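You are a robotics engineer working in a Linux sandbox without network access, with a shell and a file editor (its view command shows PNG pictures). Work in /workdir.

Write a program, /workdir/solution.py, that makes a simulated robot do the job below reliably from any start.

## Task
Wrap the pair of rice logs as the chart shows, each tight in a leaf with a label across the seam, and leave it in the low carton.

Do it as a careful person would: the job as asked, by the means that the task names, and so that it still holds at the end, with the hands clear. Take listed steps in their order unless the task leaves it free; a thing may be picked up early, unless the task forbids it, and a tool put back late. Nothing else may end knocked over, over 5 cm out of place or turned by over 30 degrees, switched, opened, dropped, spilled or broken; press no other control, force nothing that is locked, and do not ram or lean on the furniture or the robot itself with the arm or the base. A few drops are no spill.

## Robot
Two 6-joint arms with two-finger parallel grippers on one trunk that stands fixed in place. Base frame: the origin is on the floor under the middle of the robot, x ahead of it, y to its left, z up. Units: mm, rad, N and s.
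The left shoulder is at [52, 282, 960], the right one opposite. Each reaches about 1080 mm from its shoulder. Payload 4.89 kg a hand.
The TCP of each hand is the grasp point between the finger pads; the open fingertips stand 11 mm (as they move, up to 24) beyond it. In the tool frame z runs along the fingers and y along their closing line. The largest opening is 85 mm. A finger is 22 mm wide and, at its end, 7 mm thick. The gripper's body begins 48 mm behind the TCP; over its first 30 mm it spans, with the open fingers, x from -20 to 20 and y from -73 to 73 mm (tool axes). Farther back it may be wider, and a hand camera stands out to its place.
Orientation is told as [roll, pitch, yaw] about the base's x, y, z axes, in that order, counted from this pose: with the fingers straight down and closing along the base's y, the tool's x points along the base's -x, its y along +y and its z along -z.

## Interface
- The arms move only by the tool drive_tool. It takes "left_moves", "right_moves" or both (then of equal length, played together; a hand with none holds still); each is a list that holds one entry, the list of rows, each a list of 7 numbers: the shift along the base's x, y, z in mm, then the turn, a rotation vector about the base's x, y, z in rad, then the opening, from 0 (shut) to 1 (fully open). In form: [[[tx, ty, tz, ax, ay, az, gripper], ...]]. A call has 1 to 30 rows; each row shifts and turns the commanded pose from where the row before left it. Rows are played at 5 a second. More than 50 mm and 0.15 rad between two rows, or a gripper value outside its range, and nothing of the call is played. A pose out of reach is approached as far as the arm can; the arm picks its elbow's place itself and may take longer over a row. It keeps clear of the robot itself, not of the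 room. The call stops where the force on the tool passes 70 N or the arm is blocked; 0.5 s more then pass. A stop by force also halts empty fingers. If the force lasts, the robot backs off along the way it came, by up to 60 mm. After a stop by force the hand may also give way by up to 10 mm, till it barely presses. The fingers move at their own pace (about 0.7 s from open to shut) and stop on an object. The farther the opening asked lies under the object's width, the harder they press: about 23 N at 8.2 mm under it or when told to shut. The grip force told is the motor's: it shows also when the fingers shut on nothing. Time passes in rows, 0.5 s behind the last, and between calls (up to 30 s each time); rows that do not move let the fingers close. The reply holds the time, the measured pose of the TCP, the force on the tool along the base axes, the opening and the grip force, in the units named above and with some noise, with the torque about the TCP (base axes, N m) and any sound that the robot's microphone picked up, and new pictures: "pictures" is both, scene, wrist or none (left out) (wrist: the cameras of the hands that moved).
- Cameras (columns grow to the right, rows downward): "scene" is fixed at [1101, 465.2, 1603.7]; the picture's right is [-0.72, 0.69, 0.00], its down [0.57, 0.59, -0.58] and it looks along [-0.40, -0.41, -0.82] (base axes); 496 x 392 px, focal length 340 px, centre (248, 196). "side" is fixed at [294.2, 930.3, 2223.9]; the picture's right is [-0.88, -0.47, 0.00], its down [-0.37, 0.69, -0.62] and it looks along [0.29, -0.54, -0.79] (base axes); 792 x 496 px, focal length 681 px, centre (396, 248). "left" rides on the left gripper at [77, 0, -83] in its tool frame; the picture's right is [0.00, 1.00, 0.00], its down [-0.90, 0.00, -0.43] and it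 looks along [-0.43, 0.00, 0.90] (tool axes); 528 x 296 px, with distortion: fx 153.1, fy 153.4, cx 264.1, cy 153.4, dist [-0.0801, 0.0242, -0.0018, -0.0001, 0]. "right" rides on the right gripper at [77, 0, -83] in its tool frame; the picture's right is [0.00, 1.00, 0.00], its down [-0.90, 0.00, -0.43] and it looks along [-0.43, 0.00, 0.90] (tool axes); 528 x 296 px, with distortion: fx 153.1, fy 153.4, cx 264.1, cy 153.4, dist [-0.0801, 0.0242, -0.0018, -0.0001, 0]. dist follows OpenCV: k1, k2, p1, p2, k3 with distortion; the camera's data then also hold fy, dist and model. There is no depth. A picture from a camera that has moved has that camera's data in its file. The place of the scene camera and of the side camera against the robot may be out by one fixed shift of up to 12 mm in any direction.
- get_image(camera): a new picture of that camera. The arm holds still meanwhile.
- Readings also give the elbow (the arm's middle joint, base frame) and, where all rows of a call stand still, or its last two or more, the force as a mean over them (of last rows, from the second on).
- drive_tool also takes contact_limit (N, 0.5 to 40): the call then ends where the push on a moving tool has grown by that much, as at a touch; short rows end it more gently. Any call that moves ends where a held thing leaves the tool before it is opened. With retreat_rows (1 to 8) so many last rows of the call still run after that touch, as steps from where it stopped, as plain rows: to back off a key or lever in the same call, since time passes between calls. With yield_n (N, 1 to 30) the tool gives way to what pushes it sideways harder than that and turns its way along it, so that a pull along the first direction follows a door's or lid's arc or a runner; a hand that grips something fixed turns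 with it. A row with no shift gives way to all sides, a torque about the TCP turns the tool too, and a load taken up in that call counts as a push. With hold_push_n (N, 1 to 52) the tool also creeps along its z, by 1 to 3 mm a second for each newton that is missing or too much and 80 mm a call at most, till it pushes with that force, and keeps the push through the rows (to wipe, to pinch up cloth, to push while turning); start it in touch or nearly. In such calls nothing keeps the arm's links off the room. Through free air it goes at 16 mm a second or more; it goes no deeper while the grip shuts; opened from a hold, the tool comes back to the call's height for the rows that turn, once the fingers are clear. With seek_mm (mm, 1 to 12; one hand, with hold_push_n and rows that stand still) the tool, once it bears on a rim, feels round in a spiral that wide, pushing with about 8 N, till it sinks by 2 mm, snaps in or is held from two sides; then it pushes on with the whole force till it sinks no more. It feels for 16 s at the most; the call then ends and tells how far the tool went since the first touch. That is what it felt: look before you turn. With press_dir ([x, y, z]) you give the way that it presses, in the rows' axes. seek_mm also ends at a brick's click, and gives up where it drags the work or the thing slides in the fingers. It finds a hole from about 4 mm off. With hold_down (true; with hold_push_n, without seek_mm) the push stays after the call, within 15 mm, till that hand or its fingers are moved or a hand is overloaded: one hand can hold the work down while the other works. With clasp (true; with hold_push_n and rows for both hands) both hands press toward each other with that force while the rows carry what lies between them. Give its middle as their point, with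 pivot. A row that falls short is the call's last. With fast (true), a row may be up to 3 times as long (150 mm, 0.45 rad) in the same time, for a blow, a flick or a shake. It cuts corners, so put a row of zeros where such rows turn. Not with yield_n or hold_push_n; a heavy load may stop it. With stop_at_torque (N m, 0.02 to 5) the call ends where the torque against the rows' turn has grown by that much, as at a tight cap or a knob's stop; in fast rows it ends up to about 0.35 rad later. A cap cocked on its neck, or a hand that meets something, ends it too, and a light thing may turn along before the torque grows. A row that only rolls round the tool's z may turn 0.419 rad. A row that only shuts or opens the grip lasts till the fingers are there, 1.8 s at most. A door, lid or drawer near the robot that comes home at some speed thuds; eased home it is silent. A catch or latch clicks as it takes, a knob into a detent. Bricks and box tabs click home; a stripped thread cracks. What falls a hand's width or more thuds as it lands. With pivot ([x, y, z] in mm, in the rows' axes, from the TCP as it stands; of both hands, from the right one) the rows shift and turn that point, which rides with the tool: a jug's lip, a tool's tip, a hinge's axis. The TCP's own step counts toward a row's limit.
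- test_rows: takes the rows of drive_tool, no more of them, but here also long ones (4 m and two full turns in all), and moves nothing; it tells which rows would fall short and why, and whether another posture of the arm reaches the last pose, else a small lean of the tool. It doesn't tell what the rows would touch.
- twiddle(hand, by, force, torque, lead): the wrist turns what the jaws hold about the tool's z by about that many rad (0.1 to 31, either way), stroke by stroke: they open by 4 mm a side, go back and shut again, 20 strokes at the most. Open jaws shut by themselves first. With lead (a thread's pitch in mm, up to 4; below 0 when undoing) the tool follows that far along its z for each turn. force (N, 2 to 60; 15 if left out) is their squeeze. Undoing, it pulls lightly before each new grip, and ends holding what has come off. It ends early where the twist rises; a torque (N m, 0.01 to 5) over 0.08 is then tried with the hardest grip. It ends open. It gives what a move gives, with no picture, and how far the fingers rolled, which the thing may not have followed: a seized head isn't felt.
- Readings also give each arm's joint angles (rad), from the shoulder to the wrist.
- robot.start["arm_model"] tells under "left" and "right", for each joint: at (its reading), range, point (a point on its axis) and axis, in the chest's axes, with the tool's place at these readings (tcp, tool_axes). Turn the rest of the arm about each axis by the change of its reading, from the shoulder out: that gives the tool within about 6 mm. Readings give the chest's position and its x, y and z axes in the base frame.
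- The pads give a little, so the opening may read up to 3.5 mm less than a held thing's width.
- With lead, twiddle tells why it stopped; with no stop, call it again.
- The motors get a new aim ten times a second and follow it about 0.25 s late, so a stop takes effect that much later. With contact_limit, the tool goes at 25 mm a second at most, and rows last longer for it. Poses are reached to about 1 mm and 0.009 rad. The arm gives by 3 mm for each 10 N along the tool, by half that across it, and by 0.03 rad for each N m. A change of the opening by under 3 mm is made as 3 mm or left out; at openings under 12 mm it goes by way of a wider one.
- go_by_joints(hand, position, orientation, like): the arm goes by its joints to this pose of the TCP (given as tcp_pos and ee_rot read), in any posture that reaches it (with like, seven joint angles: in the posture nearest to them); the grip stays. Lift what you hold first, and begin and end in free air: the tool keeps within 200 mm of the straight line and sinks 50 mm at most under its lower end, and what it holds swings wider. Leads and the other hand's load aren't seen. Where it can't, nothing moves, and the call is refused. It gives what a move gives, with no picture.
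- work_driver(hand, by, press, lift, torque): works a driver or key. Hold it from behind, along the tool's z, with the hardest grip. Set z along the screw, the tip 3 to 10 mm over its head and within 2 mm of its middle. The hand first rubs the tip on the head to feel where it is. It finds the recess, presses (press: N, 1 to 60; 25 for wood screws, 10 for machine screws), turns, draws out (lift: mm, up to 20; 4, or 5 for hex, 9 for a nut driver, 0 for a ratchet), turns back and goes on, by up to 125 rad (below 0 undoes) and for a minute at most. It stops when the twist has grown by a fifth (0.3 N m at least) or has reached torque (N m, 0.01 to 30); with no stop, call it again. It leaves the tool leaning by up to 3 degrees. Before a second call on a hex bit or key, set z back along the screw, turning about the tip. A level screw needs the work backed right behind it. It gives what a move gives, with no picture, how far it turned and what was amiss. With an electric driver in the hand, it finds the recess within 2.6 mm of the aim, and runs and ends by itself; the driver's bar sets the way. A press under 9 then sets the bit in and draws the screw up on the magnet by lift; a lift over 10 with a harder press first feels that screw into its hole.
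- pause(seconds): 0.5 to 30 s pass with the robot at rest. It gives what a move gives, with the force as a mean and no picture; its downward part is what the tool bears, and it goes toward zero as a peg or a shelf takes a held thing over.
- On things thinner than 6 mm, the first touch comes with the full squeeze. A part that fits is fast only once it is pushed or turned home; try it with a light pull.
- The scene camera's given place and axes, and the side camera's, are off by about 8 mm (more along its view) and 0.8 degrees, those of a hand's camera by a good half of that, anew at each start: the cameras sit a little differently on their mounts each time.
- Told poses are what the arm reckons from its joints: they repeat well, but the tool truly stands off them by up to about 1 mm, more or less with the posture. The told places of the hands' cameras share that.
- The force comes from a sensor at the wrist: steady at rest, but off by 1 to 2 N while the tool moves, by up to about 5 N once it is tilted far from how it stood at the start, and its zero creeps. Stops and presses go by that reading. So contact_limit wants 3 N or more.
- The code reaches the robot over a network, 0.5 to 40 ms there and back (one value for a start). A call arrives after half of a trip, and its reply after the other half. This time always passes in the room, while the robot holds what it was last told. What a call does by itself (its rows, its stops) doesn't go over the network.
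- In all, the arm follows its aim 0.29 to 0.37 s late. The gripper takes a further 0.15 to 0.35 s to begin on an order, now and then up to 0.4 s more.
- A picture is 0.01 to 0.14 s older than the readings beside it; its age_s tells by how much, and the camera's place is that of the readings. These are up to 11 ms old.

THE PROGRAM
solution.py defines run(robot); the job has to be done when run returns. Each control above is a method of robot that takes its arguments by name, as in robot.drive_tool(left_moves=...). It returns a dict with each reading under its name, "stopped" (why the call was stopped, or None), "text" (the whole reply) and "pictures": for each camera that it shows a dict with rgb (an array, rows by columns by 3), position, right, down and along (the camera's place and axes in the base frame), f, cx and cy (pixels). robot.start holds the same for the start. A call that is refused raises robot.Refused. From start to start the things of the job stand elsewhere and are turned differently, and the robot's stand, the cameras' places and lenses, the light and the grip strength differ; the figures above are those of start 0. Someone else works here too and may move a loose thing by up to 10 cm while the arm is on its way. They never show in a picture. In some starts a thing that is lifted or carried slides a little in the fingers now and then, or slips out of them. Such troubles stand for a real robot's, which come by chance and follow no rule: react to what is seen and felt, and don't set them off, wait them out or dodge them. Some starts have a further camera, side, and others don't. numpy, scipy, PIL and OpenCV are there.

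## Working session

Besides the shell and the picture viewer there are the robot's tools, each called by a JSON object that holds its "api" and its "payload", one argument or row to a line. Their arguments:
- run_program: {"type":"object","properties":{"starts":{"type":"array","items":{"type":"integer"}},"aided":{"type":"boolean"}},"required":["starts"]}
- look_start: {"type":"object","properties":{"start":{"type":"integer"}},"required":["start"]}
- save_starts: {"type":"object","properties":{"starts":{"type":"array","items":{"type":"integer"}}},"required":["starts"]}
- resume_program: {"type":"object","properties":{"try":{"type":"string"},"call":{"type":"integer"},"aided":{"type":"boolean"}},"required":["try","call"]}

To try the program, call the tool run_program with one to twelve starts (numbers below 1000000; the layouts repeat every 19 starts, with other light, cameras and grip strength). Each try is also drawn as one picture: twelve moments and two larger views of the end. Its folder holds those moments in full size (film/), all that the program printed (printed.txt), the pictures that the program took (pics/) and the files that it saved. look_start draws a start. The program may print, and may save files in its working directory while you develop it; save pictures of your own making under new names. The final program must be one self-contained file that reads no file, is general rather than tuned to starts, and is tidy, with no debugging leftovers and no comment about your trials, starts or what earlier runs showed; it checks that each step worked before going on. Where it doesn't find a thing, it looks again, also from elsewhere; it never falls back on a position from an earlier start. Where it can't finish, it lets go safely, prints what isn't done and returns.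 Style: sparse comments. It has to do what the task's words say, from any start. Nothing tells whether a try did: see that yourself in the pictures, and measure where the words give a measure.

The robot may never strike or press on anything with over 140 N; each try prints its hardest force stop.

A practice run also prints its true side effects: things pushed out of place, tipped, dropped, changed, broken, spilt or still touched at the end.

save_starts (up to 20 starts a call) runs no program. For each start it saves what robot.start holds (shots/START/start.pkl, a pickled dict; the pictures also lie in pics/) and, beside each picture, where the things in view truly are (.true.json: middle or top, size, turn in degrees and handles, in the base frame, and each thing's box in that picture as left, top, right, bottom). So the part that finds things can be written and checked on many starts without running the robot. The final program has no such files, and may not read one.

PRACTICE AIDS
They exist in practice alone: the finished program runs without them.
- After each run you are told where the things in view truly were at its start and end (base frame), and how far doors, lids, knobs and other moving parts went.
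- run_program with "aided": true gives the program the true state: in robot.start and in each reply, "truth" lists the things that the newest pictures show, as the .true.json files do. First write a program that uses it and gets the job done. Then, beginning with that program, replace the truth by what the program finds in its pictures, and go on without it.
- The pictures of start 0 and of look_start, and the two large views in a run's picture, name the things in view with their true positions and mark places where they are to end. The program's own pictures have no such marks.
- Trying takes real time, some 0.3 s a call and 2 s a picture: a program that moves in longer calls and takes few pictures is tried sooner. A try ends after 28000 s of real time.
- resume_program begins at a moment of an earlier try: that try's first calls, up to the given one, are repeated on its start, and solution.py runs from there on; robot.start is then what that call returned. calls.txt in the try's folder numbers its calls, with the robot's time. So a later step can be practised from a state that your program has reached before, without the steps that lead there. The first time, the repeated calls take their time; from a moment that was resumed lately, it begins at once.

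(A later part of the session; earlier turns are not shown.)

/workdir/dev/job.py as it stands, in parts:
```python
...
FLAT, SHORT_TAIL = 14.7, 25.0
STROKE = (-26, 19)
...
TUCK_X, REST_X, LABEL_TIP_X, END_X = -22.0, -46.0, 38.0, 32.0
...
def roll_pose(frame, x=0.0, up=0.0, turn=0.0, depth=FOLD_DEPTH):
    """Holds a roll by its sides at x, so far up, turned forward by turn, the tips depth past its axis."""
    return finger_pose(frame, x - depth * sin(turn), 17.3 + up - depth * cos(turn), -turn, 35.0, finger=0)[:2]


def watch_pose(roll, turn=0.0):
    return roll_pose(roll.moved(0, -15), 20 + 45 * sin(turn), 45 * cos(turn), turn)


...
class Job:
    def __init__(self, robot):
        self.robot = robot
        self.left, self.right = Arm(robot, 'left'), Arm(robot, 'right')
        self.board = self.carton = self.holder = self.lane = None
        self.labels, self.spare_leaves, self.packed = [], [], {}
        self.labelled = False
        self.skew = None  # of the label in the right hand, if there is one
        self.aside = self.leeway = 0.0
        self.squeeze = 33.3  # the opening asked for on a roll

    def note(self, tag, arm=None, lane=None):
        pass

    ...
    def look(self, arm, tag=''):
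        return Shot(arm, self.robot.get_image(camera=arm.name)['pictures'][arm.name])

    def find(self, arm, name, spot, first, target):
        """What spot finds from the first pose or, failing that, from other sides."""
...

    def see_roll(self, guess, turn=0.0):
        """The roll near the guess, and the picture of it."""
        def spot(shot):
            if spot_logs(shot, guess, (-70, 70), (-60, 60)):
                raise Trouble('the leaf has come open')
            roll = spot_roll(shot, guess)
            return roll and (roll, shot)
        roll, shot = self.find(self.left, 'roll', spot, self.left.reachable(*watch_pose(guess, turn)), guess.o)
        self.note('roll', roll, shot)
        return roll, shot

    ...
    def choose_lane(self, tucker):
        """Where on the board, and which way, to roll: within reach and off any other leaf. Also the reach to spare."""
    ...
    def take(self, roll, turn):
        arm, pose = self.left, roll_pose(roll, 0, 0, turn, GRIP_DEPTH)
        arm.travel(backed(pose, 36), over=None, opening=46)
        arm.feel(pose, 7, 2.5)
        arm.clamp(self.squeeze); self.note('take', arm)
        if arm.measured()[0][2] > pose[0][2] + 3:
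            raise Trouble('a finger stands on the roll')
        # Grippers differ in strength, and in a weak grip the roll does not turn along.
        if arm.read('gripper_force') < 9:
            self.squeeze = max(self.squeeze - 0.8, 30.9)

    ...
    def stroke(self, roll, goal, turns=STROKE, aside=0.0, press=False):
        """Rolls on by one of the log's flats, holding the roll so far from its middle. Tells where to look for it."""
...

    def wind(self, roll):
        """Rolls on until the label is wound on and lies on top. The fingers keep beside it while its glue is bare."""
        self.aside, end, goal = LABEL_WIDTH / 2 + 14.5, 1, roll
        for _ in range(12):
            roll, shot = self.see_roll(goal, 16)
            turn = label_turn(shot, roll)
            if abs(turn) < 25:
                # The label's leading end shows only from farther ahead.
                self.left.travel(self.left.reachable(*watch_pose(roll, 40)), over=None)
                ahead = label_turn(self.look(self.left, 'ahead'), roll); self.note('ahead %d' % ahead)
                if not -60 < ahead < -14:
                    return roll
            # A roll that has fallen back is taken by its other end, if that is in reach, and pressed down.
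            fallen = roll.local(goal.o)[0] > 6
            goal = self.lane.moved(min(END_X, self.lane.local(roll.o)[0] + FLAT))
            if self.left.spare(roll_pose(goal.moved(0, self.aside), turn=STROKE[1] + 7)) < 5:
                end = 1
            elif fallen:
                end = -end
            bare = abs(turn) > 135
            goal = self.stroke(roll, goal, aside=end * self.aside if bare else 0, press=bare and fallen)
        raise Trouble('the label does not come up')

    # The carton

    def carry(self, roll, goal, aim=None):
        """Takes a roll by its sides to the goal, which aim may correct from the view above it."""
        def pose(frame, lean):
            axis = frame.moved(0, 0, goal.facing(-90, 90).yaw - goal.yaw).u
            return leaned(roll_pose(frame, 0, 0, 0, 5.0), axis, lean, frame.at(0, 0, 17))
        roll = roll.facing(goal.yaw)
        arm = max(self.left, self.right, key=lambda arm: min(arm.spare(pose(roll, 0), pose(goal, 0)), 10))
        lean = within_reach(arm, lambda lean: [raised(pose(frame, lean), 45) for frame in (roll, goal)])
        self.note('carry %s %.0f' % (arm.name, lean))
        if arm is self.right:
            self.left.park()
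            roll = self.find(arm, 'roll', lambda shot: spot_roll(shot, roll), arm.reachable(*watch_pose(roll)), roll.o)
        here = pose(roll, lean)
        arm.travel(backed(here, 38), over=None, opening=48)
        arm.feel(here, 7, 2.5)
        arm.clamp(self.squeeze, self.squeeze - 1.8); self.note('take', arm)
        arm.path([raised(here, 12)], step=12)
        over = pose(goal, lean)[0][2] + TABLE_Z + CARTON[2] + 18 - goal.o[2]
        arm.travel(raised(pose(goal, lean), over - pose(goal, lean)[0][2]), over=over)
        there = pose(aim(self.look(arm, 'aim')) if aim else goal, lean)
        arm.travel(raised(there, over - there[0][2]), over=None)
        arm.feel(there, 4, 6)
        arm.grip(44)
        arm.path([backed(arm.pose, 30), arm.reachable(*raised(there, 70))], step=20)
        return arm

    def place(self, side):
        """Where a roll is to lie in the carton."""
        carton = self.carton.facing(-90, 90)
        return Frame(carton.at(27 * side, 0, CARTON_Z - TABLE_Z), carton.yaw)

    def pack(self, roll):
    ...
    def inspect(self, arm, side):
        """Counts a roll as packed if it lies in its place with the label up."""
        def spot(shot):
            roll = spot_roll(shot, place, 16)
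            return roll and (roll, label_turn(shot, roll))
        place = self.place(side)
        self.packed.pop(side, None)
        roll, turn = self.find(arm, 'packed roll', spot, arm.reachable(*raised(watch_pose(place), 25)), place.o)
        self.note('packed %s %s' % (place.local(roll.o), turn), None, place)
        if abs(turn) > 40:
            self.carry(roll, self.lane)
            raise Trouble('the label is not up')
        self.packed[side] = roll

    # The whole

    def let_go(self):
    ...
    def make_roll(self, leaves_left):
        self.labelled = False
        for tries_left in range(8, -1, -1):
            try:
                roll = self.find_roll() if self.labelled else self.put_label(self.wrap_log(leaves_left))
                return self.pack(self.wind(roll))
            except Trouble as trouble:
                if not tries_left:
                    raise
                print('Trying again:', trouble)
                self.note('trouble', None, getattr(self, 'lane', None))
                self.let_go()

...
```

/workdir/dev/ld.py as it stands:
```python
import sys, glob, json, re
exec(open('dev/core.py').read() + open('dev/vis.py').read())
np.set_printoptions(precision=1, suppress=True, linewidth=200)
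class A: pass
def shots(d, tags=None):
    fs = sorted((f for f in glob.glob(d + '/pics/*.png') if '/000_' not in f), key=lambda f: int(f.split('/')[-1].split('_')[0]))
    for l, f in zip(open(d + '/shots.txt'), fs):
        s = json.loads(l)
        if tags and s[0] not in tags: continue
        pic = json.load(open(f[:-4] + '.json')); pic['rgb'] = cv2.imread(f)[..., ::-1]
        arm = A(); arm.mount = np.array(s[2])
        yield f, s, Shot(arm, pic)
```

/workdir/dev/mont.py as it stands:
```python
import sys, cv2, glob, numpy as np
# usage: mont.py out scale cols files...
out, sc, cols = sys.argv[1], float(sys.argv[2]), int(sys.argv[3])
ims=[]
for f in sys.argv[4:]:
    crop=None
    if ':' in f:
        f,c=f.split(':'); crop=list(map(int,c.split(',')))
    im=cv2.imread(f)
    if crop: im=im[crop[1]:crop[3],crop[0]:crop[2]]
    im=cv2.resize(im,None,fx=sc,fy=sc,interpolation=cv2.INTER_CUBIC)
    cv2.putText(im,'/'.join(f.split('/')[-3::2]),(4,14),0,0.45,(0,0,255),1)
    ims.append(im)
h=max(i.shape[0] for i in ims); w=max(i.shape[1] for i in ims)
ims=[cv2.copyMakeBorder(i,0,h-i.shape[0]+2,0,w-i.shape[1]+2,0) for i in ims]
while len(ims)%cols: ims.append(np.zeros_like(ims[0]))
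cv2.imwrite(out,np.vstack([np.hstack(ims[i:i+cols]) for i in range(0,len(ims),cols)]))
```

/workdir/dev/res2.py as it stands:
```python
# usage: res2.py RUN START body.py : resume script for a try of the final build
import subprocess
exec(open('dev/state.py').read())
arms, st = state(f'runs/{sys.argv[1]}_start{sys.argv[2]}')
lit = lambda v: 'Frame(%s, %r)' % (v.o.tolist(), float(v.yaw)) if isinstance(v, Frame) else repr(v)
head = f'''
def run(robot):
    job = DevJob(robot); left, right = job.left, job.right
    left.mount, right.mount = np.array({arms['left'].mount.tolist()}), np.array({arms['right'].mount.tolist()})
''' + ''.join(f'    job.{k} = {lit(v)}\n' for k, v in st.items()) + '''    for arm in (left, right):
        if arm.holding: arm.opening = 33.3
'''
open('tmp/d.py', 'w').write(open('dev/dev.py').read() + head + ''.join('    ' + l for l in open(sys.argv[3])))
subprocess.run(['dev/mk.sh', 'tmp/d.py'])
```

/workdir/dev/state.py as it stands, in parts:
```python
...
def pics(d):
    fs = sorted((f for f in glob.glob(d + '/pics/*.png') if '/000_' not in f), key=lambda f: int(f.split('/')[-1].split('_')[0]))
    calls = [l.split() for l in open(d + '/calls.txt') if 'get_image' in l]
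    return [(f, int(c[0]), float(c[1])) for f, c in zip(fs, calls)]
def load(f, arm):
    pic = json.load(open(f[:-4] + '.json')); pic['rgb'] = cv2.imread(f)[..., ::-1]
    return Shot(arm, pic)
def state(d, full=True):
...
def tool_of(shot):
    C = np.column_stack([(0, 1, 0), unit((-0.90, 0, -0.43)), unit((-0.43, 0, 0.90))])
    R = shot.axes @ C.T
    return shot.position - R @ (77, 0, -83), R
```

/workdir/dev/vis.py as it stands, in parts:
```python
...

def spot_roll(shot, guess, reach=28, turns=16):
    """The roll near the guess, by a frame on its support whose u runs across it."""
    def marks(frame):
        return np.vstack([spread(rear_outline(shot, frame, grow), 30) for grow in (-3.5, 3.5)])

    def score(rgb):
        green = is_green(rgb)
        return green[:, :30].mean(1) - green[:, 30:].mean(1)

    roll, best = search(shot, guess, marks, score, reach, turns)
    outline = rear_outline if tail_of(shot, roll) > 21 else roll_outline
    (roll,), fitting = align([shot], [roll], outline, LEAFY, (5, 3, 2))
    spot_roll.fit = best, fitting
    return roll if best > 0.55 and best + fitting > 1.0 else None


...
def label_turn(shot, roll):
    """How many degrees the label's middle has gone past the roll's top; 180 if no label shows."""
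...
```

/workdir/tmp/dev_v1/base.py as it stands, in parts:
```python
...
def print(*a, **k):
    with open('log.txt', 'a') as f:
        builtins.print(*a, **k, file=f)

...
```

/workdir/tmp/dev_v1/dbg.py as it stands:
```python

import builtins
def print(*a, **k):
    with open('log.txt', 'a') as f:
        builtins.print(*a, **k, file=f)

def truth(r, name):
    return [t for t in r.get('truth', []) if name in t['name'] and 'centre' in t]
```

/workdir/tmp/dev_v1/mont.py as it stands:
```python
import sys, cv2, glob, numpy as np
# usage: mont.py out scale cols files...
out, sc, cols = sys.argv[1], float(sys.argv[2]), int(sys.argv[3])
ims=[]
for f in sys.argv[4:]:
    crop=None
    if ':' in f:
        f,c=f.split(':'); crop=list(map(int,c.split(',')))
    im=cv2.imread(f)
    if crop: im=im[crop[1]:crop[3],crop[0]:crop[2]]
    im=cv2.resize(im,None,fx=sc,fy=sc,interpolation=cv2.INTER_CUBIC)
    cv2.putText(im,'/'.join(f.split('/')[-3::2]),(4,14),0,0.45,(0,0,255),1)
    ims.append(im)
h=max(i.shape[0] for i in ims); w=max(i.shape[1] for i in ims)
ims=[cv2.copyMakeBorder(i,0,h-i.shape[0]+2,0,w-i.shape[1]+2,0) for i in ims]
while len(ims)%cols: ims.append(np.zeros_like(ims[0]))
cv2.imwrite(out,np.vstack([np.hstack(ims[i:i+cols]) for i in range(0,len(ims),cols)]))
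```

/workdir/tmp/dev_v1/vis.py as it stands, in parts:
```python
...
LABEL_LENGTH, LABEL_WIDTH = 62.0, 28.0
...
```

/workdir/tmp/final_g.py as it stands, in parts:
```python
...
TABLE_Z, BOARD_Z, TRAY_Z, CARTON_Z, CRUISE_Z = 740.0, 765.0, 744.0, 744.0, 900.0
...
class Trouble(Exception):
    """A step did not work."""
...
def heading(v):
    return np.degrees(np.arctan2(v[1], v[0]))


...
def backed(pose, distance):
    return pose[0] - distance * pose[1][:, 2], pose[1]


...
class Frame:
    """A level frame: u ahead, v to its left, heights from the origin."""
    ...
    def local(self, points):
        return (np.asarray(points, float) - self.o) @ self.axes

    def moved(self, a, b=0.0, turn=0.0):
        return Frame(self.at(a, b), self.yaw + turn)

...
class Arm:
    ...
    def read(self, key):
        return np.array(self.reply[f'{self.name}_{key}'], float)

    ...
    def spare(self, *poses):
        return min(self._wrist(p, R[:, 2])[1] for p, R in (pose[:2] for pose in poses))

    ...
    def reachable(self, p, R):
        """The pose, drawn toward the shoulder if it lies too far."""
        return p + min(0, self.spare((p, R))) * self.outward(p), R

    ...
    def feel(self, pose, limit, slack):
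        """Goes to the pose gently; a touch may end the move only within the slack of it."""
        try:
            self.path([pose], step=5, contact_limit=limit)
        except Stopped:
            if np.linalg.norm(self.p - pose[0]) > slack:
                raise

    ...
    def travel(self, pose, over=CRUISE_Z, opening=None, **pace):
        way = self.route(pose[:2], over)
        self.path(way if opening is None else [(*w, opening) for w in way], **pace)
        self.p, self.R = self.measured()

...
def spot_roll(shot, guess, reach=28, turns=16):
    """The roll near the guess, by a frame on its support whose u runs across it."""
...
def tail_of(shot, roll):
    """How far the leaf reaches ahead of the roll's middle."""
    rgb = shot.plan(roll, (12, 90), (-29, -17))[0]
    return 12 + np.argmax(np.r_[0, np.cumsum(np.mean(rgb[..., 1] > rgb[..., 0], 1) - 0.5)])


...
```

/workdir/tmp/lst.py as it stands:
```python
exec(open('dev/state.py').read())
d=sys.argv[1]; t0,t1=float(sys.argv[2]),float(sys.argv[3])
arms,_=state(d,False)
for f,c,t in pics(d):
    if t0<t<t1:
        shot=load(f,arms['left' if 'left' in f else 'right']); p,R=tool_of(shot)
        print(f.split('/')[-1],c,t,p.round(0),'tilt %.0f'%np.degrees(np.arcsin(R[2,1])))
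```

```bash
cd /workdir && for r in 090 091 092 093 094; do echo "== $r"; cut -c1-230 runs/${r}_start425/log.txt | grep -v '^$' | grep -v truly | head -18; done; head -3 runs/093_start425/trace.txt; cat dev/mk.sh
```

```text
== 090
[791.2 145.6 765. ] -100
roll [-6.7 -3.4] yaw 0.7 tail 14 turn 180 fit 1.00 0.83 | in(-27/-26 h14 b-5) out(8/10 h0 b-0) top 36 log(-8 -5 h18) box 34 label(45/45 h0 b-2)(-17/-18 h0 b-3)
take t443 Fz2 w35.7 g12
hung t446 Fz1 w35.1 g10 | in(-5/-5 h30 b-2) out(9/8 h0 b4) top 39 log(9 -2 h20) box 50 label(46/45 h0 b0)(-13/-11 h14 b1)
roll [-5.   0.8] yaw 0.5 tail 14 turn 180 fit 1.00 0.78 | in(-25/-26 h14 b-1) out(9/9 h0 b4) top 36 log(-5 -0 h17) box 33 label(46/45 h2 b1)(-16/-16 h0 b1)
take t456 Fz2 w35.7 g11
hung t458 Fz1 w35.7 g12 | in(-3/-2 h31 b-1) out(10/10 h0 b4) top 37 log(11 -0 h19) box 49 label(47/46 h1 b1)(-9/-9 h15 b1)
roll [-3.5  1.3] yaw 0.7 tail 15 turn 148 fit 1.00 0.66 | in(-24/-24 h15 b0) out(10/11 h0 b5) top 36 log(-3 0 h18) box 33 label(16/17 h36 b3)(-15/-15 h0 b1)
take t468 Fz2 w36.0 g12
hung t470 Fz2 w36.0 g12 | in(-1/-0 h32 b-1) out(11/11 h0 b4) top 37 log(13 0 h18) box 49 label(42/42 h17 b1)(-8/-7 h15 b1)
roll [-2.6  1.6] yaw 0.8 tail 16 turn 163 fit 1.00 0.72 | in(-23/-23 h15 b-0) out(11/12 h0 b5) top 36 log(-2 1 h17) box 33 label(20/21 h36 b2)(-14/-14 h0 b1)
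take t480 Fz5 w36.0 g15
hung t482 Fz1 w35.7 g14 | in(-2/1 h31 b-1) out(11/11 h0 b4) top 38 log(13 0 h18) box 50 label(42/42 h16 b1)(-8/-8 h15 b1)
roll [-2.2  1.7] yaw 0.7 tail 15 turn 166 fit 1.00 0.73 | in(-23/-23 h16 b-0) out(11/12 h0 b5) top 36 log(-2 1 h17) box 33 label(20/21 h36 b2)(-14/-15 h0 b1)
take t492 Fz2 w36.0 g14
hung t494 Fz1 w35.7 g14 | in(-1/2 h31 b-1) out(11/12 h0 b4) top 37 log(14 0 h19) box 51 label(42/41 h18 b0)(-8/-8 h16 b1)
== 091
roll [-6.7 -3.3] yaw 0.8 tail 14 turn 180 fit 1.00 0.85 | in(-27/-26 h14 b-5) out(8/10 h0 b-0) top 36 log(-8 -5 h18) box 34 label(45/45 h0 b-2)(-17/-18 h0 b-3)
spare 134.72939665091656
take t443 Fz2 w35.7 g11
hung t445 Fz1 w35.1 g11 | in(-6/-5 h29 b-3) out(10/10 h0 b3) top 38 log(9 -2 h19) box 48 label(47/47 h2 b-0)(-11/-10 h13 b-0)
roll [-4.3 -0.1] yaw 0.9 tail 16 turn 180 fit 1.00 0.87 | in(-25/-26 h14 b-2) out(10/10 h0 b3) top 36 log(-5 -1 h17) box 33 label(23/22 h35 b1)(-15/-15 h0 b-0)
spare 76.06956681141469
take t455 Fz2 w35.7 g9
hung t458 Fz1 w35.1 g12 | in(-1/-6 h29 b-2) out(12/10 h0 b2) top 36 label(47/47 h4 b-2)(-10/-10 h13 b-0)
roll [-0.5 -0.2] yaw -1.9 tail 15 turn 180 fit 1.00 0.73 | in(-20/-24 h16 b-1) out(13/10 h0 b2) top 36 log(-2 -2 h17) box 33 label(30/28 h32 b-2)(-14/-14 h0 b0)
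spare 79.5982313078623
take t468 Fz4 w36.0 g12
hung t470 Fz1 w35.1 g10 | in(4/-1 h31 b-0) out(16/11 h0 b1) top 37 log(15 -3 h18) box 48 label(50/48 h2 b-3)(-7/-5 h16 b0)
roll [15.   0.6] yaw -3.1 tail 16 turn 180 fit 1.00 0.80 | in(5/-1 h33 b-2) out(15/10 h0 b2) top 38 log(16 -3 h19) box 48 label(51/48 h2 b-3)(-6/-4 h18 b-0)
spare 131.3464151317079
take t480 Fz4 w36.0 g15
hung t482 Fz2 w36.0 g14 | in(33/29 h38 b-2) out(15/11 h7 b2) top 41 log(32 -3 h18) box 37 label(51/48 h0 b-4)(14/16 h32 b0)
roll [29.5  0.7] yaw -3.2 tail 15 turn 180 fit 1.00 0.76 | in(32/25 h38 b-3) out(14/10 h4 b2) top 39 log(31 -3 h18) box 36 label(51/48 h0 b-4)(12/14 h30 b-0)
== 092
roll [-6.7 -3.4] yaw 0.7 tail 14 turn 180 fit 1.00 0.85 | in(-27/-26 h14 b-5) out(8/10 h0 b-0) top 36 log(-8 -5 h18) box 34 label(45/45 h0 b-2)(-17/-18 h0 b-3)
take t445 Fz2 w35.1 g11
hung t447 Fz0 w35.1 g11 | in(-4/-4 h30 b-1) out(11/10 h0 b4) top 38 log(10 -0 h19) box 48 label(47/47 h3 b0)(-10/-9 h14 b1)
roll [-4.9  0.2] yaw 0.7 tail 16 turn 166 fit 1.00 0.66 | in(-24/-26 h14 b0) out(11/10 h0 b4) top 36 log(-5 -0 h17) box 33 label(17/19 h36 b2)(-15/-15 h0 b1)
take t457 Fz3 w35.7 g11
hung t461 Fz-3 w35.7 g12 | in(12/14 h38 b-0) out(9/8 h3 b4) top 41 log(20 -1 h21) box 44 label(47/47 h0 b1)(-1/-0 h26 b1)
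roll [-5.8  1.6] yaw 0.2 tail 15 turn 180 fit 1.00 0.81 | in(-25/-27 h14 b0) out(9/9 h3 b4) top 37 log(-6 -0 h18) box 37 label(24/26 h37 b2)(-16/-16 h0 b1)
take t471 Fz3 w36.0 g15
hung t473 Fz1 w35.7 g14 | in(-5/-2 h30 b-1) out(10/10 h0 b4) top 38 log(10 -1 h18) box 48 label(46/46 h6 b-0)(-10/-10 h14 b0)
roll [-5.2  1.1] yaw -0.5 tail 15 turn 180 fit 1.00 0.80 | in(-25/-26 h14 b-0) out(10/9 h3 b4) top 37 log(-5 -1 h18) box 37 label(25/26 h36 b1)(-15/-15 h0 b1)
take t484 Fz2 w35.7 g12
hung t486 Fz1 w35.1 g12 | in(-4/-1 h31 b-2) out(11/11 h0 b3) top 39 log(12 -2 h19) box 47 label(47/47 h9 b-1)(-9/-9 h14 b-1)
roll [-0.1  0. ] yaw 0.2 tail 15 turn 180 fit 1.00 0.78 | in(-21/-21 h16 b-1) out(11/11 h0 b3) top 36 log(-1 -1 h18) box 33 label(31/32 h32 b0)(-14/-14 h0 b-0)
== 093
roll [-6.7 -3.4] yaw 0.7 tail 14 turn 180 fit 1.00 0.85 | in(-27/-26 h14 b-5) out(8/10 h0 b-0) top 36 log(-8 -5 h18) box 34 label(45/45 h0 b-2)(-17/-18 h0 b-3)
take t445 Fz2 w35.7 g12
hung t447 Fz1 w35.1 g11 | in(-6/-5 h30 b-3) out(10/9 h0 b3) top 38 log(9 -2 h19) box 49 label(46/46 h2 b-0)(-12/-11 h13 b-1)
roll [-3.3  0.4] yaw -0.1 tail 15 turn 180 fit 1.00 0.77 | in(-25/-26 h14 b-2) out(9/10 h0 b3) top 36 log(-5 -1 h18) box 33 label(27/25 h33 b1)(-15/-16 h0 b-0)
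take t457 Fz2 w35.7 g12
hung t461 Fz4 w35.7 g11 | in(1/1 h32 b-2) out(10/11 h0 b4) top 38 log(14 -1 h18) box 49 label(47/47 h0 b2)(-7/-7 h17 b-0)
roll [-3.6  0.4] yaw 1.0 tail 15 turn 180 fit 1.00 0.85 | in(-25/-25 h14 b-1) out(10/12 h1 b4) top 36 log(-3 0 h17) box 33 label(23/26 h36 b2)(-14/-15 h0 b0)
take t472 Fz2 w35.7 g11
hung t475 Fz3 w35.7 g11 | in(-0/2 h32 b-2) out(10/11 h0 b4) top 37 log(13 1 h18) box 48 label(47/46 h3 b2)(-7/-7 h16 b1)
roll [-4.7  0.5] yaw 1.0 tail 15 turn 180 fit 1.00 0.85 | in(-26/-25 h14 b-0) out(10/11 h1 b4) top 36 log(-5 2 h17) box 33 label(22/24 h36 b3)(-15/-15 h0 b1)
take t486 Fz2 w35.7 g11
hung t488 Fz1 w35.1 g12 | in(-3/-0 h30 b-1) out(11/11 h0 b4) top 36 log(12 2 h18) box 48 label(42/43 h17 b1)(-8/-8 h14 b1)
roll [-2.   1.5] yaw 0.7 tail 16 turn 157 fit 1.00 0.71 | in(-23/-22 h16 b-0) out(11/12 h0 b4) top 36 log(-2 3 h17) box 33 label(19/21 h36 b2)(-14/-14 h0 b1)
== 094
roll [-6.7 -3.4] yaw 0.8 tail 14 turn 180 fit 1.00 0.86 | in(-27/-26 h14 b-5) out(8/10 h0 b-0) top 36 log(-8 -5 h18) box 34 label(45/45 h0 b-2)(-17/-18 h0 b-3)
take t443 Fz2 w35.7 g9
hung t445 Fz1 w35.1 g8 | in(-6/-5 h29 b-2) out(9/9 h0 b3) top 38 log(9 -2 h19) box 48 label(46/46 h0 b0)(-12/-11 h13 b-0)
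roll [-4.9 -0.4] yaw 0.6 tail 13 turn 180 fit 1.00 0.81 | in(-25/-26 h14 b-1) out(9/10 h0 b3) top 36 log(-5 -1 h17) box 33 label(46/46 h3 b0)(-15/-16 h0 b0)
take t455 Fz2 w35.1 g15
hung t458 Fz3 w35.1 g15 | in(1/-2 h31 b-1) out(10/10 h0 b3) top 37 label(46/47 h0 b-0)(-9/-9 h16 b0)
roll [11.8  1.1] yaw 1.3 tail 16 turn 180 fit 1.00 0.76 | in(-0/-1 h32 b-2) out(10/10 h0 b3) top 37 log(13 -2 h19) box 46 label(46/47 h0 b-0)(-8/-8 h17 b-0)
take t468 Fz3 w34.5 g11
hung t471 Fz2 w34.5 g10 | in(33/32 h37 b-3) out(9/9 h9 b1) top 38 log(29 -2 h18) box 42 label(45/45 h1 b-2)(14/16 h34 b-1)
roll [22.8  0.9] yaw 3.3 tail 15 turn 180 fit 1.00 0.83 | in(21/21 h36 b-4) out(7/7 h3 b1) top 38 log(24 -3 h18) box 36 label(43/44 h6 b-2)(7/6 h28 b-3)
take t481 Fz2 w35.1 g15
hung t483 Fz1 w35.7 g16 | in(46/44 h33 b-4) out(14/15 h18 b1) top 37 log(34 -3 h17) box 49 label(41/40 h0 b-3)(28/29 h38 b-3)
roll [32.9  0.3] yaw 0.8 tail 14 turn -112 fit 1.00 0.56 | in(45/43 h33 b-5) out(13/11 h18 b1) top 37 log(34 -3 h18) box 47 label(41/40 h0 b-3)(27/27 h37 b-3)
["left", ["travel", "find", "see_roll"], 437.5, [770.8, 116.7, 845.2], [-0.5, 0.1, -0.8], [0.2, 0.1, 0.3], [0.2, 0.4, -0.3], 85.2, 0.2, null]
["left", ["travel", "take", "stroke"], 440.6, [765.1, 181.5, 831.7], [0.8, -0.1, 0.7], [-0.0, -0.1, 0.1], [0.1, 0.0, 1.4], 46.5, 0.0, null]
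["left", ["feel", "take", "stroke"], 443.7, [762.4, 165.9, 799.3], [-0.1, -0.2, -0.0], [-0.0, -0.1, 0.0], [0.4, 0.6, 1.4], 46.5, 0.1, null]
#!/bin/bash
cd /workdir; cat dev/core.py dev/vis.py dev/job.py dev/dbg.py ${1:-dev/dev.py} > solution.py
```

```bash
cd /workdir && python3 tmp/lst.py runs/095_start445 60 330 | tr '\n' ';'; echo; python3 tmp/lst.py runs/095_start453 80 330 | tr '\n' ';'
```

```text
052_left.png 41 69.1 [836.  76. 865.] tilt -0;062_left.png 49 88.3 [845.  73. 801.] tilt 0;075_left.png 58 113.0 [794.  91. 846.] tilt 0;086_left.png 67 127.1 [804. 120. 847.] tilt 0;090_right.png 70 131.5 [1052. -192.  891.] tilt 4;101_left.png 79 151.0 [803. 118. 847.] tilt -0;122_left.png 96 184.3 [788.  62. 845.] tilt 16;131_left.png 104 196.2 [780.  51. 844.] tilt 16;141_left.png 113 211.3 [780.  50. 845.] tilt 16;150_left.png 121 223.5 [775.  36. 845.] tilt 16;159_left.png 129 235.5 [780.  46. 845.] tilt 16;168_left.png 137 247.5 [772.  27. 844.] tilt 16;177_left.png 145 259.6 [772.  29. 844.] tilt 16;186_left.png 153 271.4 [773.  27. 845.] tilt 16;188_left.png 155 273.0 [766.   6. 832.] tilt 40;191_right.png 158 280.2 [777.  46. 848.] tilt 0;198_right.png 164 290.2 [ 789. -313.  834.] tilt -0;204_right.png 170 298.7 [ 789. -337.  852.] tilt 0;208_left.png 173 304.9 [ 834.  127. 1034.] tilt 0;210_left.png 175 308.2 [864. 302. 848.] tilt -0;222_left.png 186 328.5 [812. -44. 866.] tilt -0;
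065_left.png 52 88.0 [846.  73. 802.] tilt -0;079_left.png 62 113.3 [809.  73. 847.] tilt 0;090_left.png 71 126.3 [823. 100. 848.] tilt 0;094_right.png 74 130.6 [ 942. -246.  902.] tilt 2;106_left.png 84 152.9 [821. 103. 847.] tilt -0;127_left.png 101 184.3 [794.  49. 844.] tilt 16;136_left.png 109 195.6 [789.  36. 845.] tilt 16;145_left.png 117 207.4 [783.  24. 845.] tilt 16;154_left.png 125 219.6 [778.  15. 844.] tilt 16;163_left.png 133 231.8 [778.  15. 845.] tilt 16;172_left.png 141 242.5 [791.  35. 844.] tilt 16;180_left.png 149 255.2 [778.  15. 844.] tilt 16;189_left.png 157 267.3 [778.  16. 846.] tilt 16;191_left.png 159 268.8 [764.  -8. 833.] tilt 41;195_right.png 162 275.9 [783.  29. 847.] tilt 0;201_right.png 168 286.0 [ 793. -360.  833.] tilt 0;208_right.png 174 294.7 [ 779. -384.  852.] tilt 0;211_left.png 177 299.6 [ 818.  119. 1035.] tilt -0;214_left.png 179 303.6 [916. 290. 850.] tilt 0;226_left.png 190 321.9 [844. -43. 865.] tilt -1;
```

```bash
cd /workdir && python3 tmp/lst.py runs/095_start445 330 500 | tr '\n' ';'; P=runs/095_start453/pics; python3 dev/mont.py tmp/m2.png 1.5 4 $(for n in 127 136 145 154 163 172 180 189; do echo $P/${n}_left.png:150,50,380,220; done)
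```

```text
231_left.png 194 348.7 [822. -45. 802.] tilt 0;241_left.png 203 373.1 [798.  74. 847.] tilt -0;249_left.png 210 383.5 [808.  88. 848.] tilt 0;256_left.png 217 394.8 [808.  88. 847.] tilt 0;264_left.png 224 405.1 [808.  89. 846.] tilt 0;271_left.png 231 415.0 [808.  88. 848.] tilt -0;279_left.png 238 425.4 [808.  90. 848.] tilt -0;288_left.png 247 439.3 [801.  69. 847.] tilt -0;297_left.png 255 450.2 [810. 102. 847.] tilt 0;306_left.png 264 464.0 [810. 101. 847.] tilt -0;313_left.png 270 470.3 [ 832.  127. 1035.] tilt -0;315_left.png 272 472.6 [810. 101. 847.] tilt 0;318_right.png 275 477.0 [1051. -193.  892.] tilt 4;329_left.png 285 497.8 [809. 100. 848.] tilt -0;
```

View /workdir/tmp/m2.png

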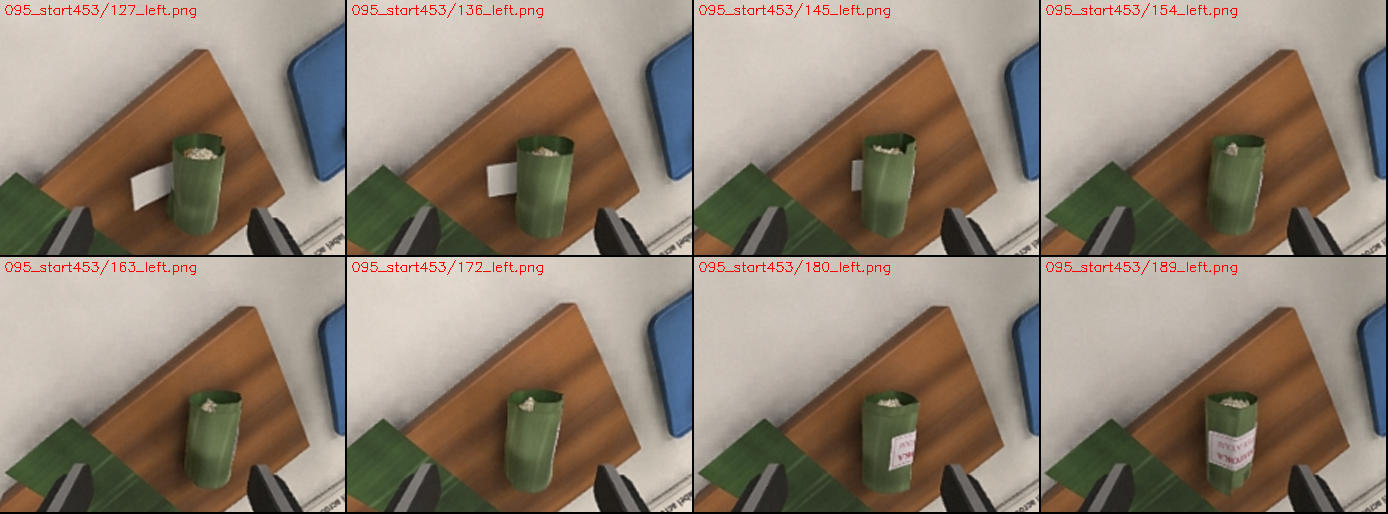

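```bash
cd /workdir && P=runs/095_start445/pics; python3 dev/mont.py tmp/m2.png 1.5 4 $(for n in 231 241 249 256 264 271 279 288 297 306 315 329; do echo $P/${n}_left.png:150,50,380,220; done); cat > tmp/t.py <<'E'
exec(open('dev/state.py').read())
d='runs/095_start445'
arms,_=state(d,False)
for f,c,t in pics(d):
    if 370<t<500 and 'left' in f:
        shot=load(f,arms['left']); p,R=tool_of(shot)
        if p[2]>860: continue
        guess = Frame((*p[:2], BOARD_Z), heading(-R[:, 1])).moved(-20, 15)
        roll=spot_roll(shot,guess)
        print(f[-12:], guess.o.round(0), roll and (roll.o.round(1), guess.local(roll.o).round(1), round(roll.yaw,1), round(guess.yaw,1), tail_of(shot,roll)), np.round(spot_roll.fit,2))
E
python3 tmp/t.py
```

```text
241_left.png [820.  87. 765.] (array([825.9,  92.4, 765. ]), array([-7. ,  3.7,  0. ]), np.float64(-109.3), np.float64(-111.9), np.int64(43)) [1. 1.]
249_left.png [829. 100. 765.] (array([825.7,  93.8, 765. ]), array([ 7.6, -0.9,  0. ]), np.float64(-109.6), np.float64(-112.2), np.int64(45)) [1.  0.9]
256_left.png [829. 101. 765.] (array([826.3,  94. , 765. ]), array([ 7.9, -0.2,  0. ]), np.float64(-109.1), np.float64(-112.0), np.int64(45)) [1.  0.9]
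264_left.png [830. 102. 765.] (array([826.4,  94.9, 765. ]), array([ 7.9, -0.2,  0. ]), np.float64(-108.7), np.float64(-112.1), np.int64(45)) [1.  0.9]
271_left.png [829. 101. 765.] (array([823.2,  94.6, 765. ]), array([ 8.5, -3. ,  0. ]), np.float64(-108.4), np.float64(-112.2), np.int64(43)) [1.  0.8]
279_left.png [829. 103. 765.] (array([826.7,  96.5, 765. ]), array([7.4, 0.2, 0. ]), np.float64(-108.8), np.float64(-111.5), np.int64(46)) [1.  0.9]
288_left.png [823.  82. 765.] (array([821.1,  80.6, 765. ]), array([ 2.1, -1.1,  0. ]), np.float64(-107.8), np.float64(-111.9), np.int64(24)) [1.  0.8]
297_left.png [831. 115. 765.] (array([830.1, 113.8, 765. ]), array([ 1.8, -0.2,  0. ]), np.float64(-113.0), np.float64(-112.0), np.int64(27)) [1.  0.9]
306_left.png [831. 113. 765.] (array([829.8, 112.5, 765. ]), array([ 1.6, -1.2,  0. ]), np.float64(-113.0), np.float64(-112.4), np.int64(19)) [1.  0.9]
315_left.png [832. 114. 765.] (array([830.1, 112.8, 765. ]), array([ 1.4, -1.4,  0. ]), np.float64(-112.8), np.float64(-112.7), np.int64(19)) [1.  0.9]
329_left.png [830. 113. 765.] (array([829.5, 112.6, 765. ]), array([ 0.6, -0.5,  0. ]), np.float64(-113.7), np.float64(-112.7), np.int64(19)) [1.  0.9]
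```

View /workdir/tmp/m2.png

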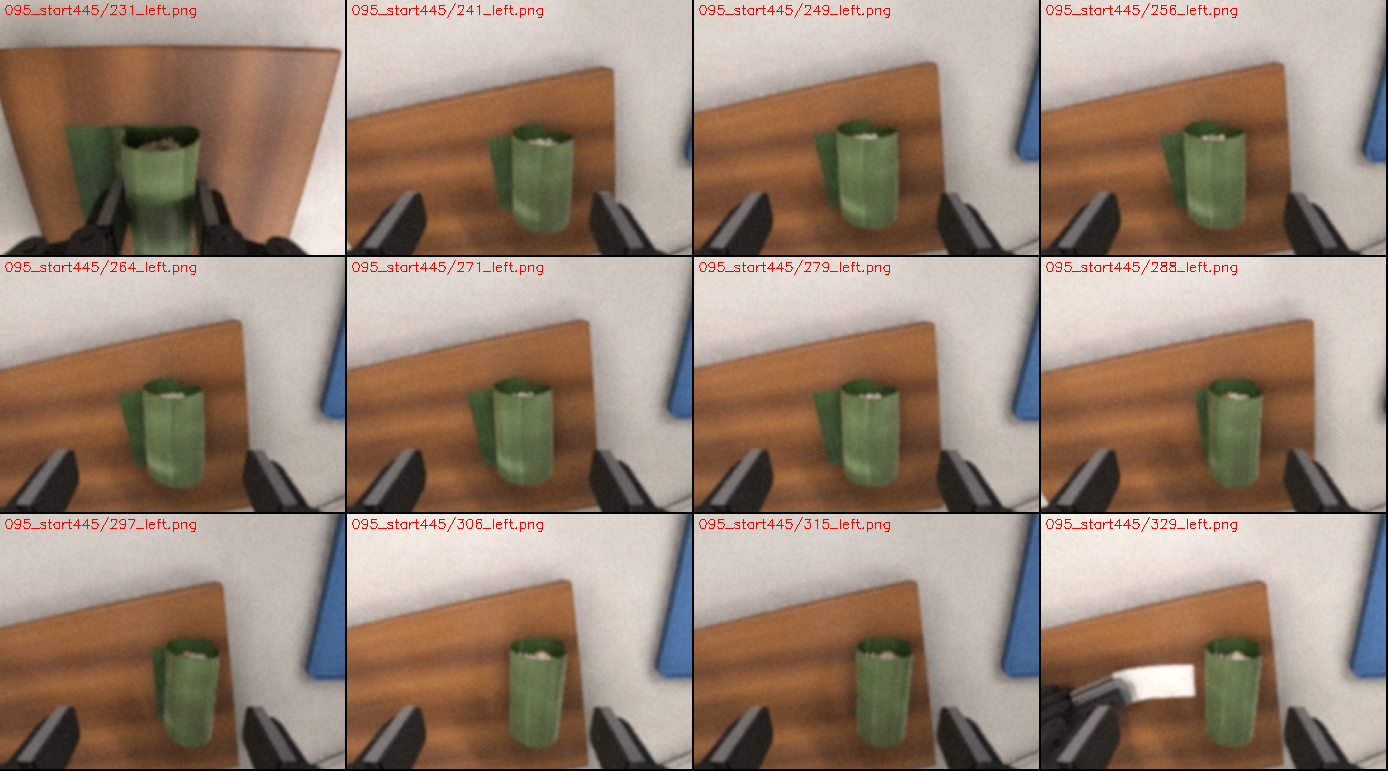

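```bash
cd /workdir && cat > tmp/t.py <<'E'
exec(open('dev/state.py').read())
for d,ns,true in (('runs/095_start448',(345,347,356,364,366,368,384,386,388),Frame((780,107,765),-104)),('runs/095_start452',(352,354,356,364),Frame((800,163,765),-91))):
  arms,_=state(d,False)
  for n in ns:
        shot=load(f'{d}/pics/{n}_left.png',arms['left']); p,R=tool_of(shot)
        roll=spot_roll(shot,true)
        print(n, roll and (roll.o.round(1), round(roll.yaw,1), tail_of(shot,roll)), np.round(spot_roll.fit,2))
E
python3 tmp/t.py
```

```text
345 (array([781.5, 109. , 765. ]), np.float64(-112.3), np.int64(12)) [0.8 0.5]
347 (array([782.5, 110.2, 765. ]), np.float64(-113.3), np.int64(29)) [0.7 0.6]
356 (array([782.4, 110.4, 765. ]), np.float64(-110.2), np.int64(13)) [0.6 0.5]
364 None [0.5 0.3]
366 None [0.5 0.4]
368 None [0.5 0.3]
384 None [0.5 0.3]
386 None [0.5 0.6]
388 None [0.5 0.3]
352 (array([798.2, 163. , 765. ]), np.float64(-90.8), np.int64(19)) [1.  0.7]
354 (array([800.9, 164.8, 765. ]), np.float64(-91.7), np.int64(37)) [1.  0.8]
356 (array([797.8, 164.2, 765. ]), np.float64(-91.8), np.int64(24)) [1.  0.9]
364 (array([800. , 164.3, 765. ]), np.float64(-91.0), np.int64(19)) [1.  0.6]
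```

```bash
cd /workdir && cp dev/job.py tmp/job_g.py && cp dev/vis.py tmp/vis_g.py && python3 - <<'E'
p='dev/job.py'
s=open(p).read()
def rep(old,new,n=1):
    global s
    assert s.count(old)==n,(old,s.count(old))
    s=s.replace(old,new)

rep("""        self.labelled = False
        self.skew = None  # of""","""        self.labelled = self.missed = False
        self.setbacks = 0  # with the present roll since it was labelled
        self.skew = None  # of""")
rep("""    def see_roll(self, guess, turn=0.0):
""","""    def roll_near(self, shot, guess, reach=28):
        \"\"\"After setbacks, a roll that is out of shape will do.\"\"\"
        return spot_roll(shot, guess, reach, least=max(0.43, 0.55 - 0.04 * self.setbacks))

    def see_roll(self, guess, turn=0.0):
""")
rep("            roll = spot_roll(shot, guess)\n","            roll = self.roll_near(shot, guess)\n")
rep("""            roll = self.find(arm, 'roll', lambda shot: spot_roll(shot, roll), arm.reachable(*watch_pose(roll)), roll.o)
""","""            roll = self.find(arm, 'roll', lambda shot: self.roll_near(shot, roll), arm.reachable(*watch_pose(roll)), roll.o)
""")
rep("            roll = spot_roll(shot, place, 16)\n","            roll = self.roll_near(shot, place, 16)\n")
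rep("""        arm.travel(backed(pose, 36), over=None, opening=46)
        arm.feel(pose, 7, 2.5)
""","""        arm.travel(backed(pose, 36), over=None, opening=53 if self.missed else 46)
        self.missed = True
        arm.feel(pose, 7, 2.5)
""")
rep("""            raise Trouble('a finger stands on the roll')
""","""            raise Trouble('a finger stands on the roll')
        self.missed = False
""")
a=s.index("    def wind(self, roll):"); b=s.index("    # The carton")
s=s[:a]+'''    def label_off_top(self, roll, shot):
        """How far the label has gone past the top; 0 if it lies there. Its ends then show only from ahead and behind."""
        turn = label_turn(shot, roll)
        if abs(turn) >= 25:
            return turn
        for view, low, high in ((40, -60, -14), (-20, 35, 75)):
            self.left.travel(self.left.reachable(*watch_pose(roll, view)), over=None)
            turn = label_turn(self.look(self.left, 'ends'), roll); self.note('from %d: %d' % (view, turn))
            if low < turn < high:
                return turn
        return 0

    def wind(self, roll):
        """Rolls on until the label is wound on and lies on top. The fingers keep beside it while its glue is bare."""
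        self.aside, goal, falls, slack = LABEL_WIDTH / 2 + 14.5, roll, 0, 0
        for _ in range(12):
            roll, shot = self.see_roll(goal, 16)
            turn = self.label_off_top(roll, shot)
            if abs(turn) <= slack:
                return roll
            falls = falls + 1 if roll.local(goal.o)[0] > 6 else 0
            x = self.lane.local(roll.o)[0]
            goal = self.lane.moved(min(END_X, x + FLAT))
            if 0 < turn < 100:
                goal, slack = self.stroke(roll, self.lane.moved(min(END_X, x - FLAT)), (22, -23)), 40
            elif abs(turn) <= 135 and turn < 0:
                goal = self.stroke(roll, goal)
            elif falls % 4 == 3 and self.left.spare(roll_pose(goal.moved(0, self.aside), turn=STROKE[1] + 7)) > 5:
                # A roll that keeps falling back is taken once by its far end and pressed down.
                goal = self.stroke(roll, goal, aside=-self.aside, press=True)
            else:
                goal = self.stroke(roll, goal, aside=self.aside)
        raise Trouble('the label does not come up')

'''+s[b:]
rep("            elif abs(turn) <= 135 and turn < 0:\n","            elif -135 <= turn < 0:\n")
rep("""        if abs(turn) > 40:
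            self.carry(roll, self.lane)
            raise Trouble('the label is not up')
        self.packed[side] = roll
""","""        if abs(turn) > 40:
            if self.setbacks < 4:
                self.carry(roll, self.lane)
                raise Trouble('the label is not up')
            print('Not done: the label of one roll does not face up.')
        self.packed[side] = roll
""")
rep('''        """Counts a roll as packed if it lies in its place with the label up."""''','''        """Counts a roll as packed if it lies in its place, and takes it out again if its label is not up."""''')
rep("""        self.labelled = False
        for tries_left""","""        self.labelled, self.setbacks = False, 0
        for tries_left""")
rep("""                print('Trying again:', trouble)
""","""                print('Trying again:', trouble)
                self.setbacks += self.labelled
""")
open(p,'w').write(s)
p='dev/vis.py'
s=open(p).read()
rep("def spot_roll(shot, guess, reach=28, turns=16):","def spot_roll(shot, guess, reach=28, turns=16, least=0.55):")
rep("    return roll if best > 0.55 and best + fitting > 1.0 else None","    return roll if best > least and best + fitting > 2 * least - 0.1 else None")
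open(p,'w').write(s)
E
grep -n "tries_left" dev/job.py; cat > tmp/b.py <<'E'
job.labels = [-27.0]
job.lane = job.choose_lane(left)[0]
job.labelled = True
job.packed = {1: job.place(1)}
print(job.lane.o, job.lane.yaw)
job.pack(job.wind(job.lane))
E
python3 dev/res2.py 095 452 tmp/b.py; sed -n 326,332p runs/095_start452/calls.txt
```

```text
641:        for tries_left in range(8, -1, -1):
646:                if not tries_left:
326 584.4 s drive_tool
327 586.1 s drive_tool
328 587.6 s drive_tool
329 589.6 s drive_tool
330 589.7 s get_image
331 591.3 s drive_tool
332 591.3 s get_image
```

{"api": "resume_program", "payload": {
  "try": "095_start452",
  "call": 329,
  "aided": true
}}

```text
start 452: the program ran to its end; ended at 637 s after 32 calls; force stops 0; side effects: none; picture: runs/096_start452/film.png
truly, at the start (base frame, mm): low carton top [761.0, -61.0, 744.0], turned -87.0 degrees; long banana leaf middle [809.0, 287.0, 765.0], its own corners [[889.0, 327.0, 765.0], [724.0, 318.0, 765.0], [728.0, 248.0, 765.0], [893.0, 257.0, 765.0]], 100% lying open; long banana leaf middle [815.0, 167.0, 765.0], its own corners [[895.0, 207.0, 765.0], [731.0, 198.0, 765.0], [734.0, 128.0, 765.0], [899.0, 137.0, 765.0]], 100% lying open; sticky rice log middle [750.0, 493.0, 760.0], turned 2.0 degrees; sticky rice log middle [820.0, 495.0, 760.0], turned 2.0 degrees; sticky label middle [886.0, -100.0, 834.0], its own corners [[863.0, -108.0, 858.0], [886.0, -124.0, 858.0], [908.0, -93.0, 809.0], [885.0, -77.0, 809.0]], 73% lying open; sticky label middle [930.0, -131.0, 834.0], its own corners [[908.0, -138.0, 858.0], [931.0, -154.0, 858.0], [952.0, -124.0, 809.0], [929.0, -108.0, 809.0]], 73% lying open; low carton middle [761.0, -61.0, 760.0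], turned -87.0 degrees; wrapping board middle [839.0, 229.0, 752.0], turned -87.0 degrees; small blue tray middle [785.0, 494.0, 745.0], turned -88.0 degrees
truly, at the end (base frame, mm): low carton top [761.0, -61.0, 744.0], turned -87.0 degrees; long banana leaf middle [763.0, -91.0, 763.0], its own corners [[802.0, -94.0, 780.0], [795.0, -91.0, 745.0], [725.0, -98.0, 746.0], [732.0, -96.0, 784.0]], 26% lying open; long banana leaf middle [759.0, -37.0, 762.0], its own corners [[797.0, -38.0, 783.0], [791.0, -41.0, 745.0], [721.0, -48.0, 746.0], [727.0, -39.0, 782.0]], 27% lying open; sticky rice log middle [761.0, -87.0, 762.0], turned -87.0 degrees; sticky rice log middle [759.0, -33.0, 761.0], turned -87.0 degrees; sticky label middle [763.0, -86.0, 774.0], its own corners [[775.0, -68.0, 760.0], [747.0, -69.0, 761.0], [749.0, -106.0, 764.0], [777.0, -105.0, 763.0]], 71% lying open; sticky label middle [758.0, -33.0, 773.0], its own corners [[772.0, -14.0, 762.0], [744.0, -15.0, 761.0], [744.0, -54.0, 761.0], [772.0, -52.0, 760.0]], 66% lying open; low carton middle [761.0, -61.0, 760.0], turned -87.0 degrees; label holder middle [947.0, -59.0, 791.0], turned -35.0 degrees; wrapping board middle [839.0, 229.0, 752.0], turned -87.0 degrees
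```

```bash
cd /workdir && cut -c1-220 runs/096_start452/log.txt | head -30; python3 dev/mont.py tmp/m2.png 1.5 4 $(for f in runs/096_start452/pics/*_left.png; do echo $f:150,50,380,220; done)
```

```text
[801.6 240.9 765. ] -91
roll [-0.3 -1.5] yaw -1.0 tail 13 turn 0 fit 0.77 0.58 | in(-5/-3 h0 b-4) out(24/20 h25 b3) top 37 log(1 0 h18) box 47 label(-8/-10 h33 b0)(12/13 h2 b-2)
from 40: 10
from -20: 52
take t606 Fz2 w37.4 g9
roll [-17.5   3.1] yaw -1.5 tail 16 turn 0 fit 0.77 0.50 | in(-7/-3 h2 b-2) out(-9/-12 h38 b5) top 39 log(-17 2 h17) box 34 label(-34/-35 h18 b2)(6/6 h18 b-1)
from 40: 10
from -20: 0
carry left 0
take t624 Fz1 w35.6 g5
aim [-3.2  0.9  0. ] 0.83
packed [-0.9  0.6  0. ] 0 | in(10/14 h2 b-4) out(8/5 h38 b2) top 39 in(61/64 h2 b-3) out(64/62 h38 b4) top 41 log(1 -1 h17) box 34 log(55 -1 h18) box 47 label(-17/-18 h18 b-1)(21/20 h16 b-3) label(37/36 h16 b-0)(73/74 h2
packed [-1.   1.5  0. ] 0 | in(7/10 h2 b-3) out(10/8 h38 b4) top 41 in(-44/-40 h2 b-4) out(-46/-49 h38 b2) top 39 log(1 -1 h18) box 47 log(-53 -1 h17) box 34 label(-17/-18 h16 b-0)(19/20 h20 b-0) label(-71/-72 h18 b-1)(-
```

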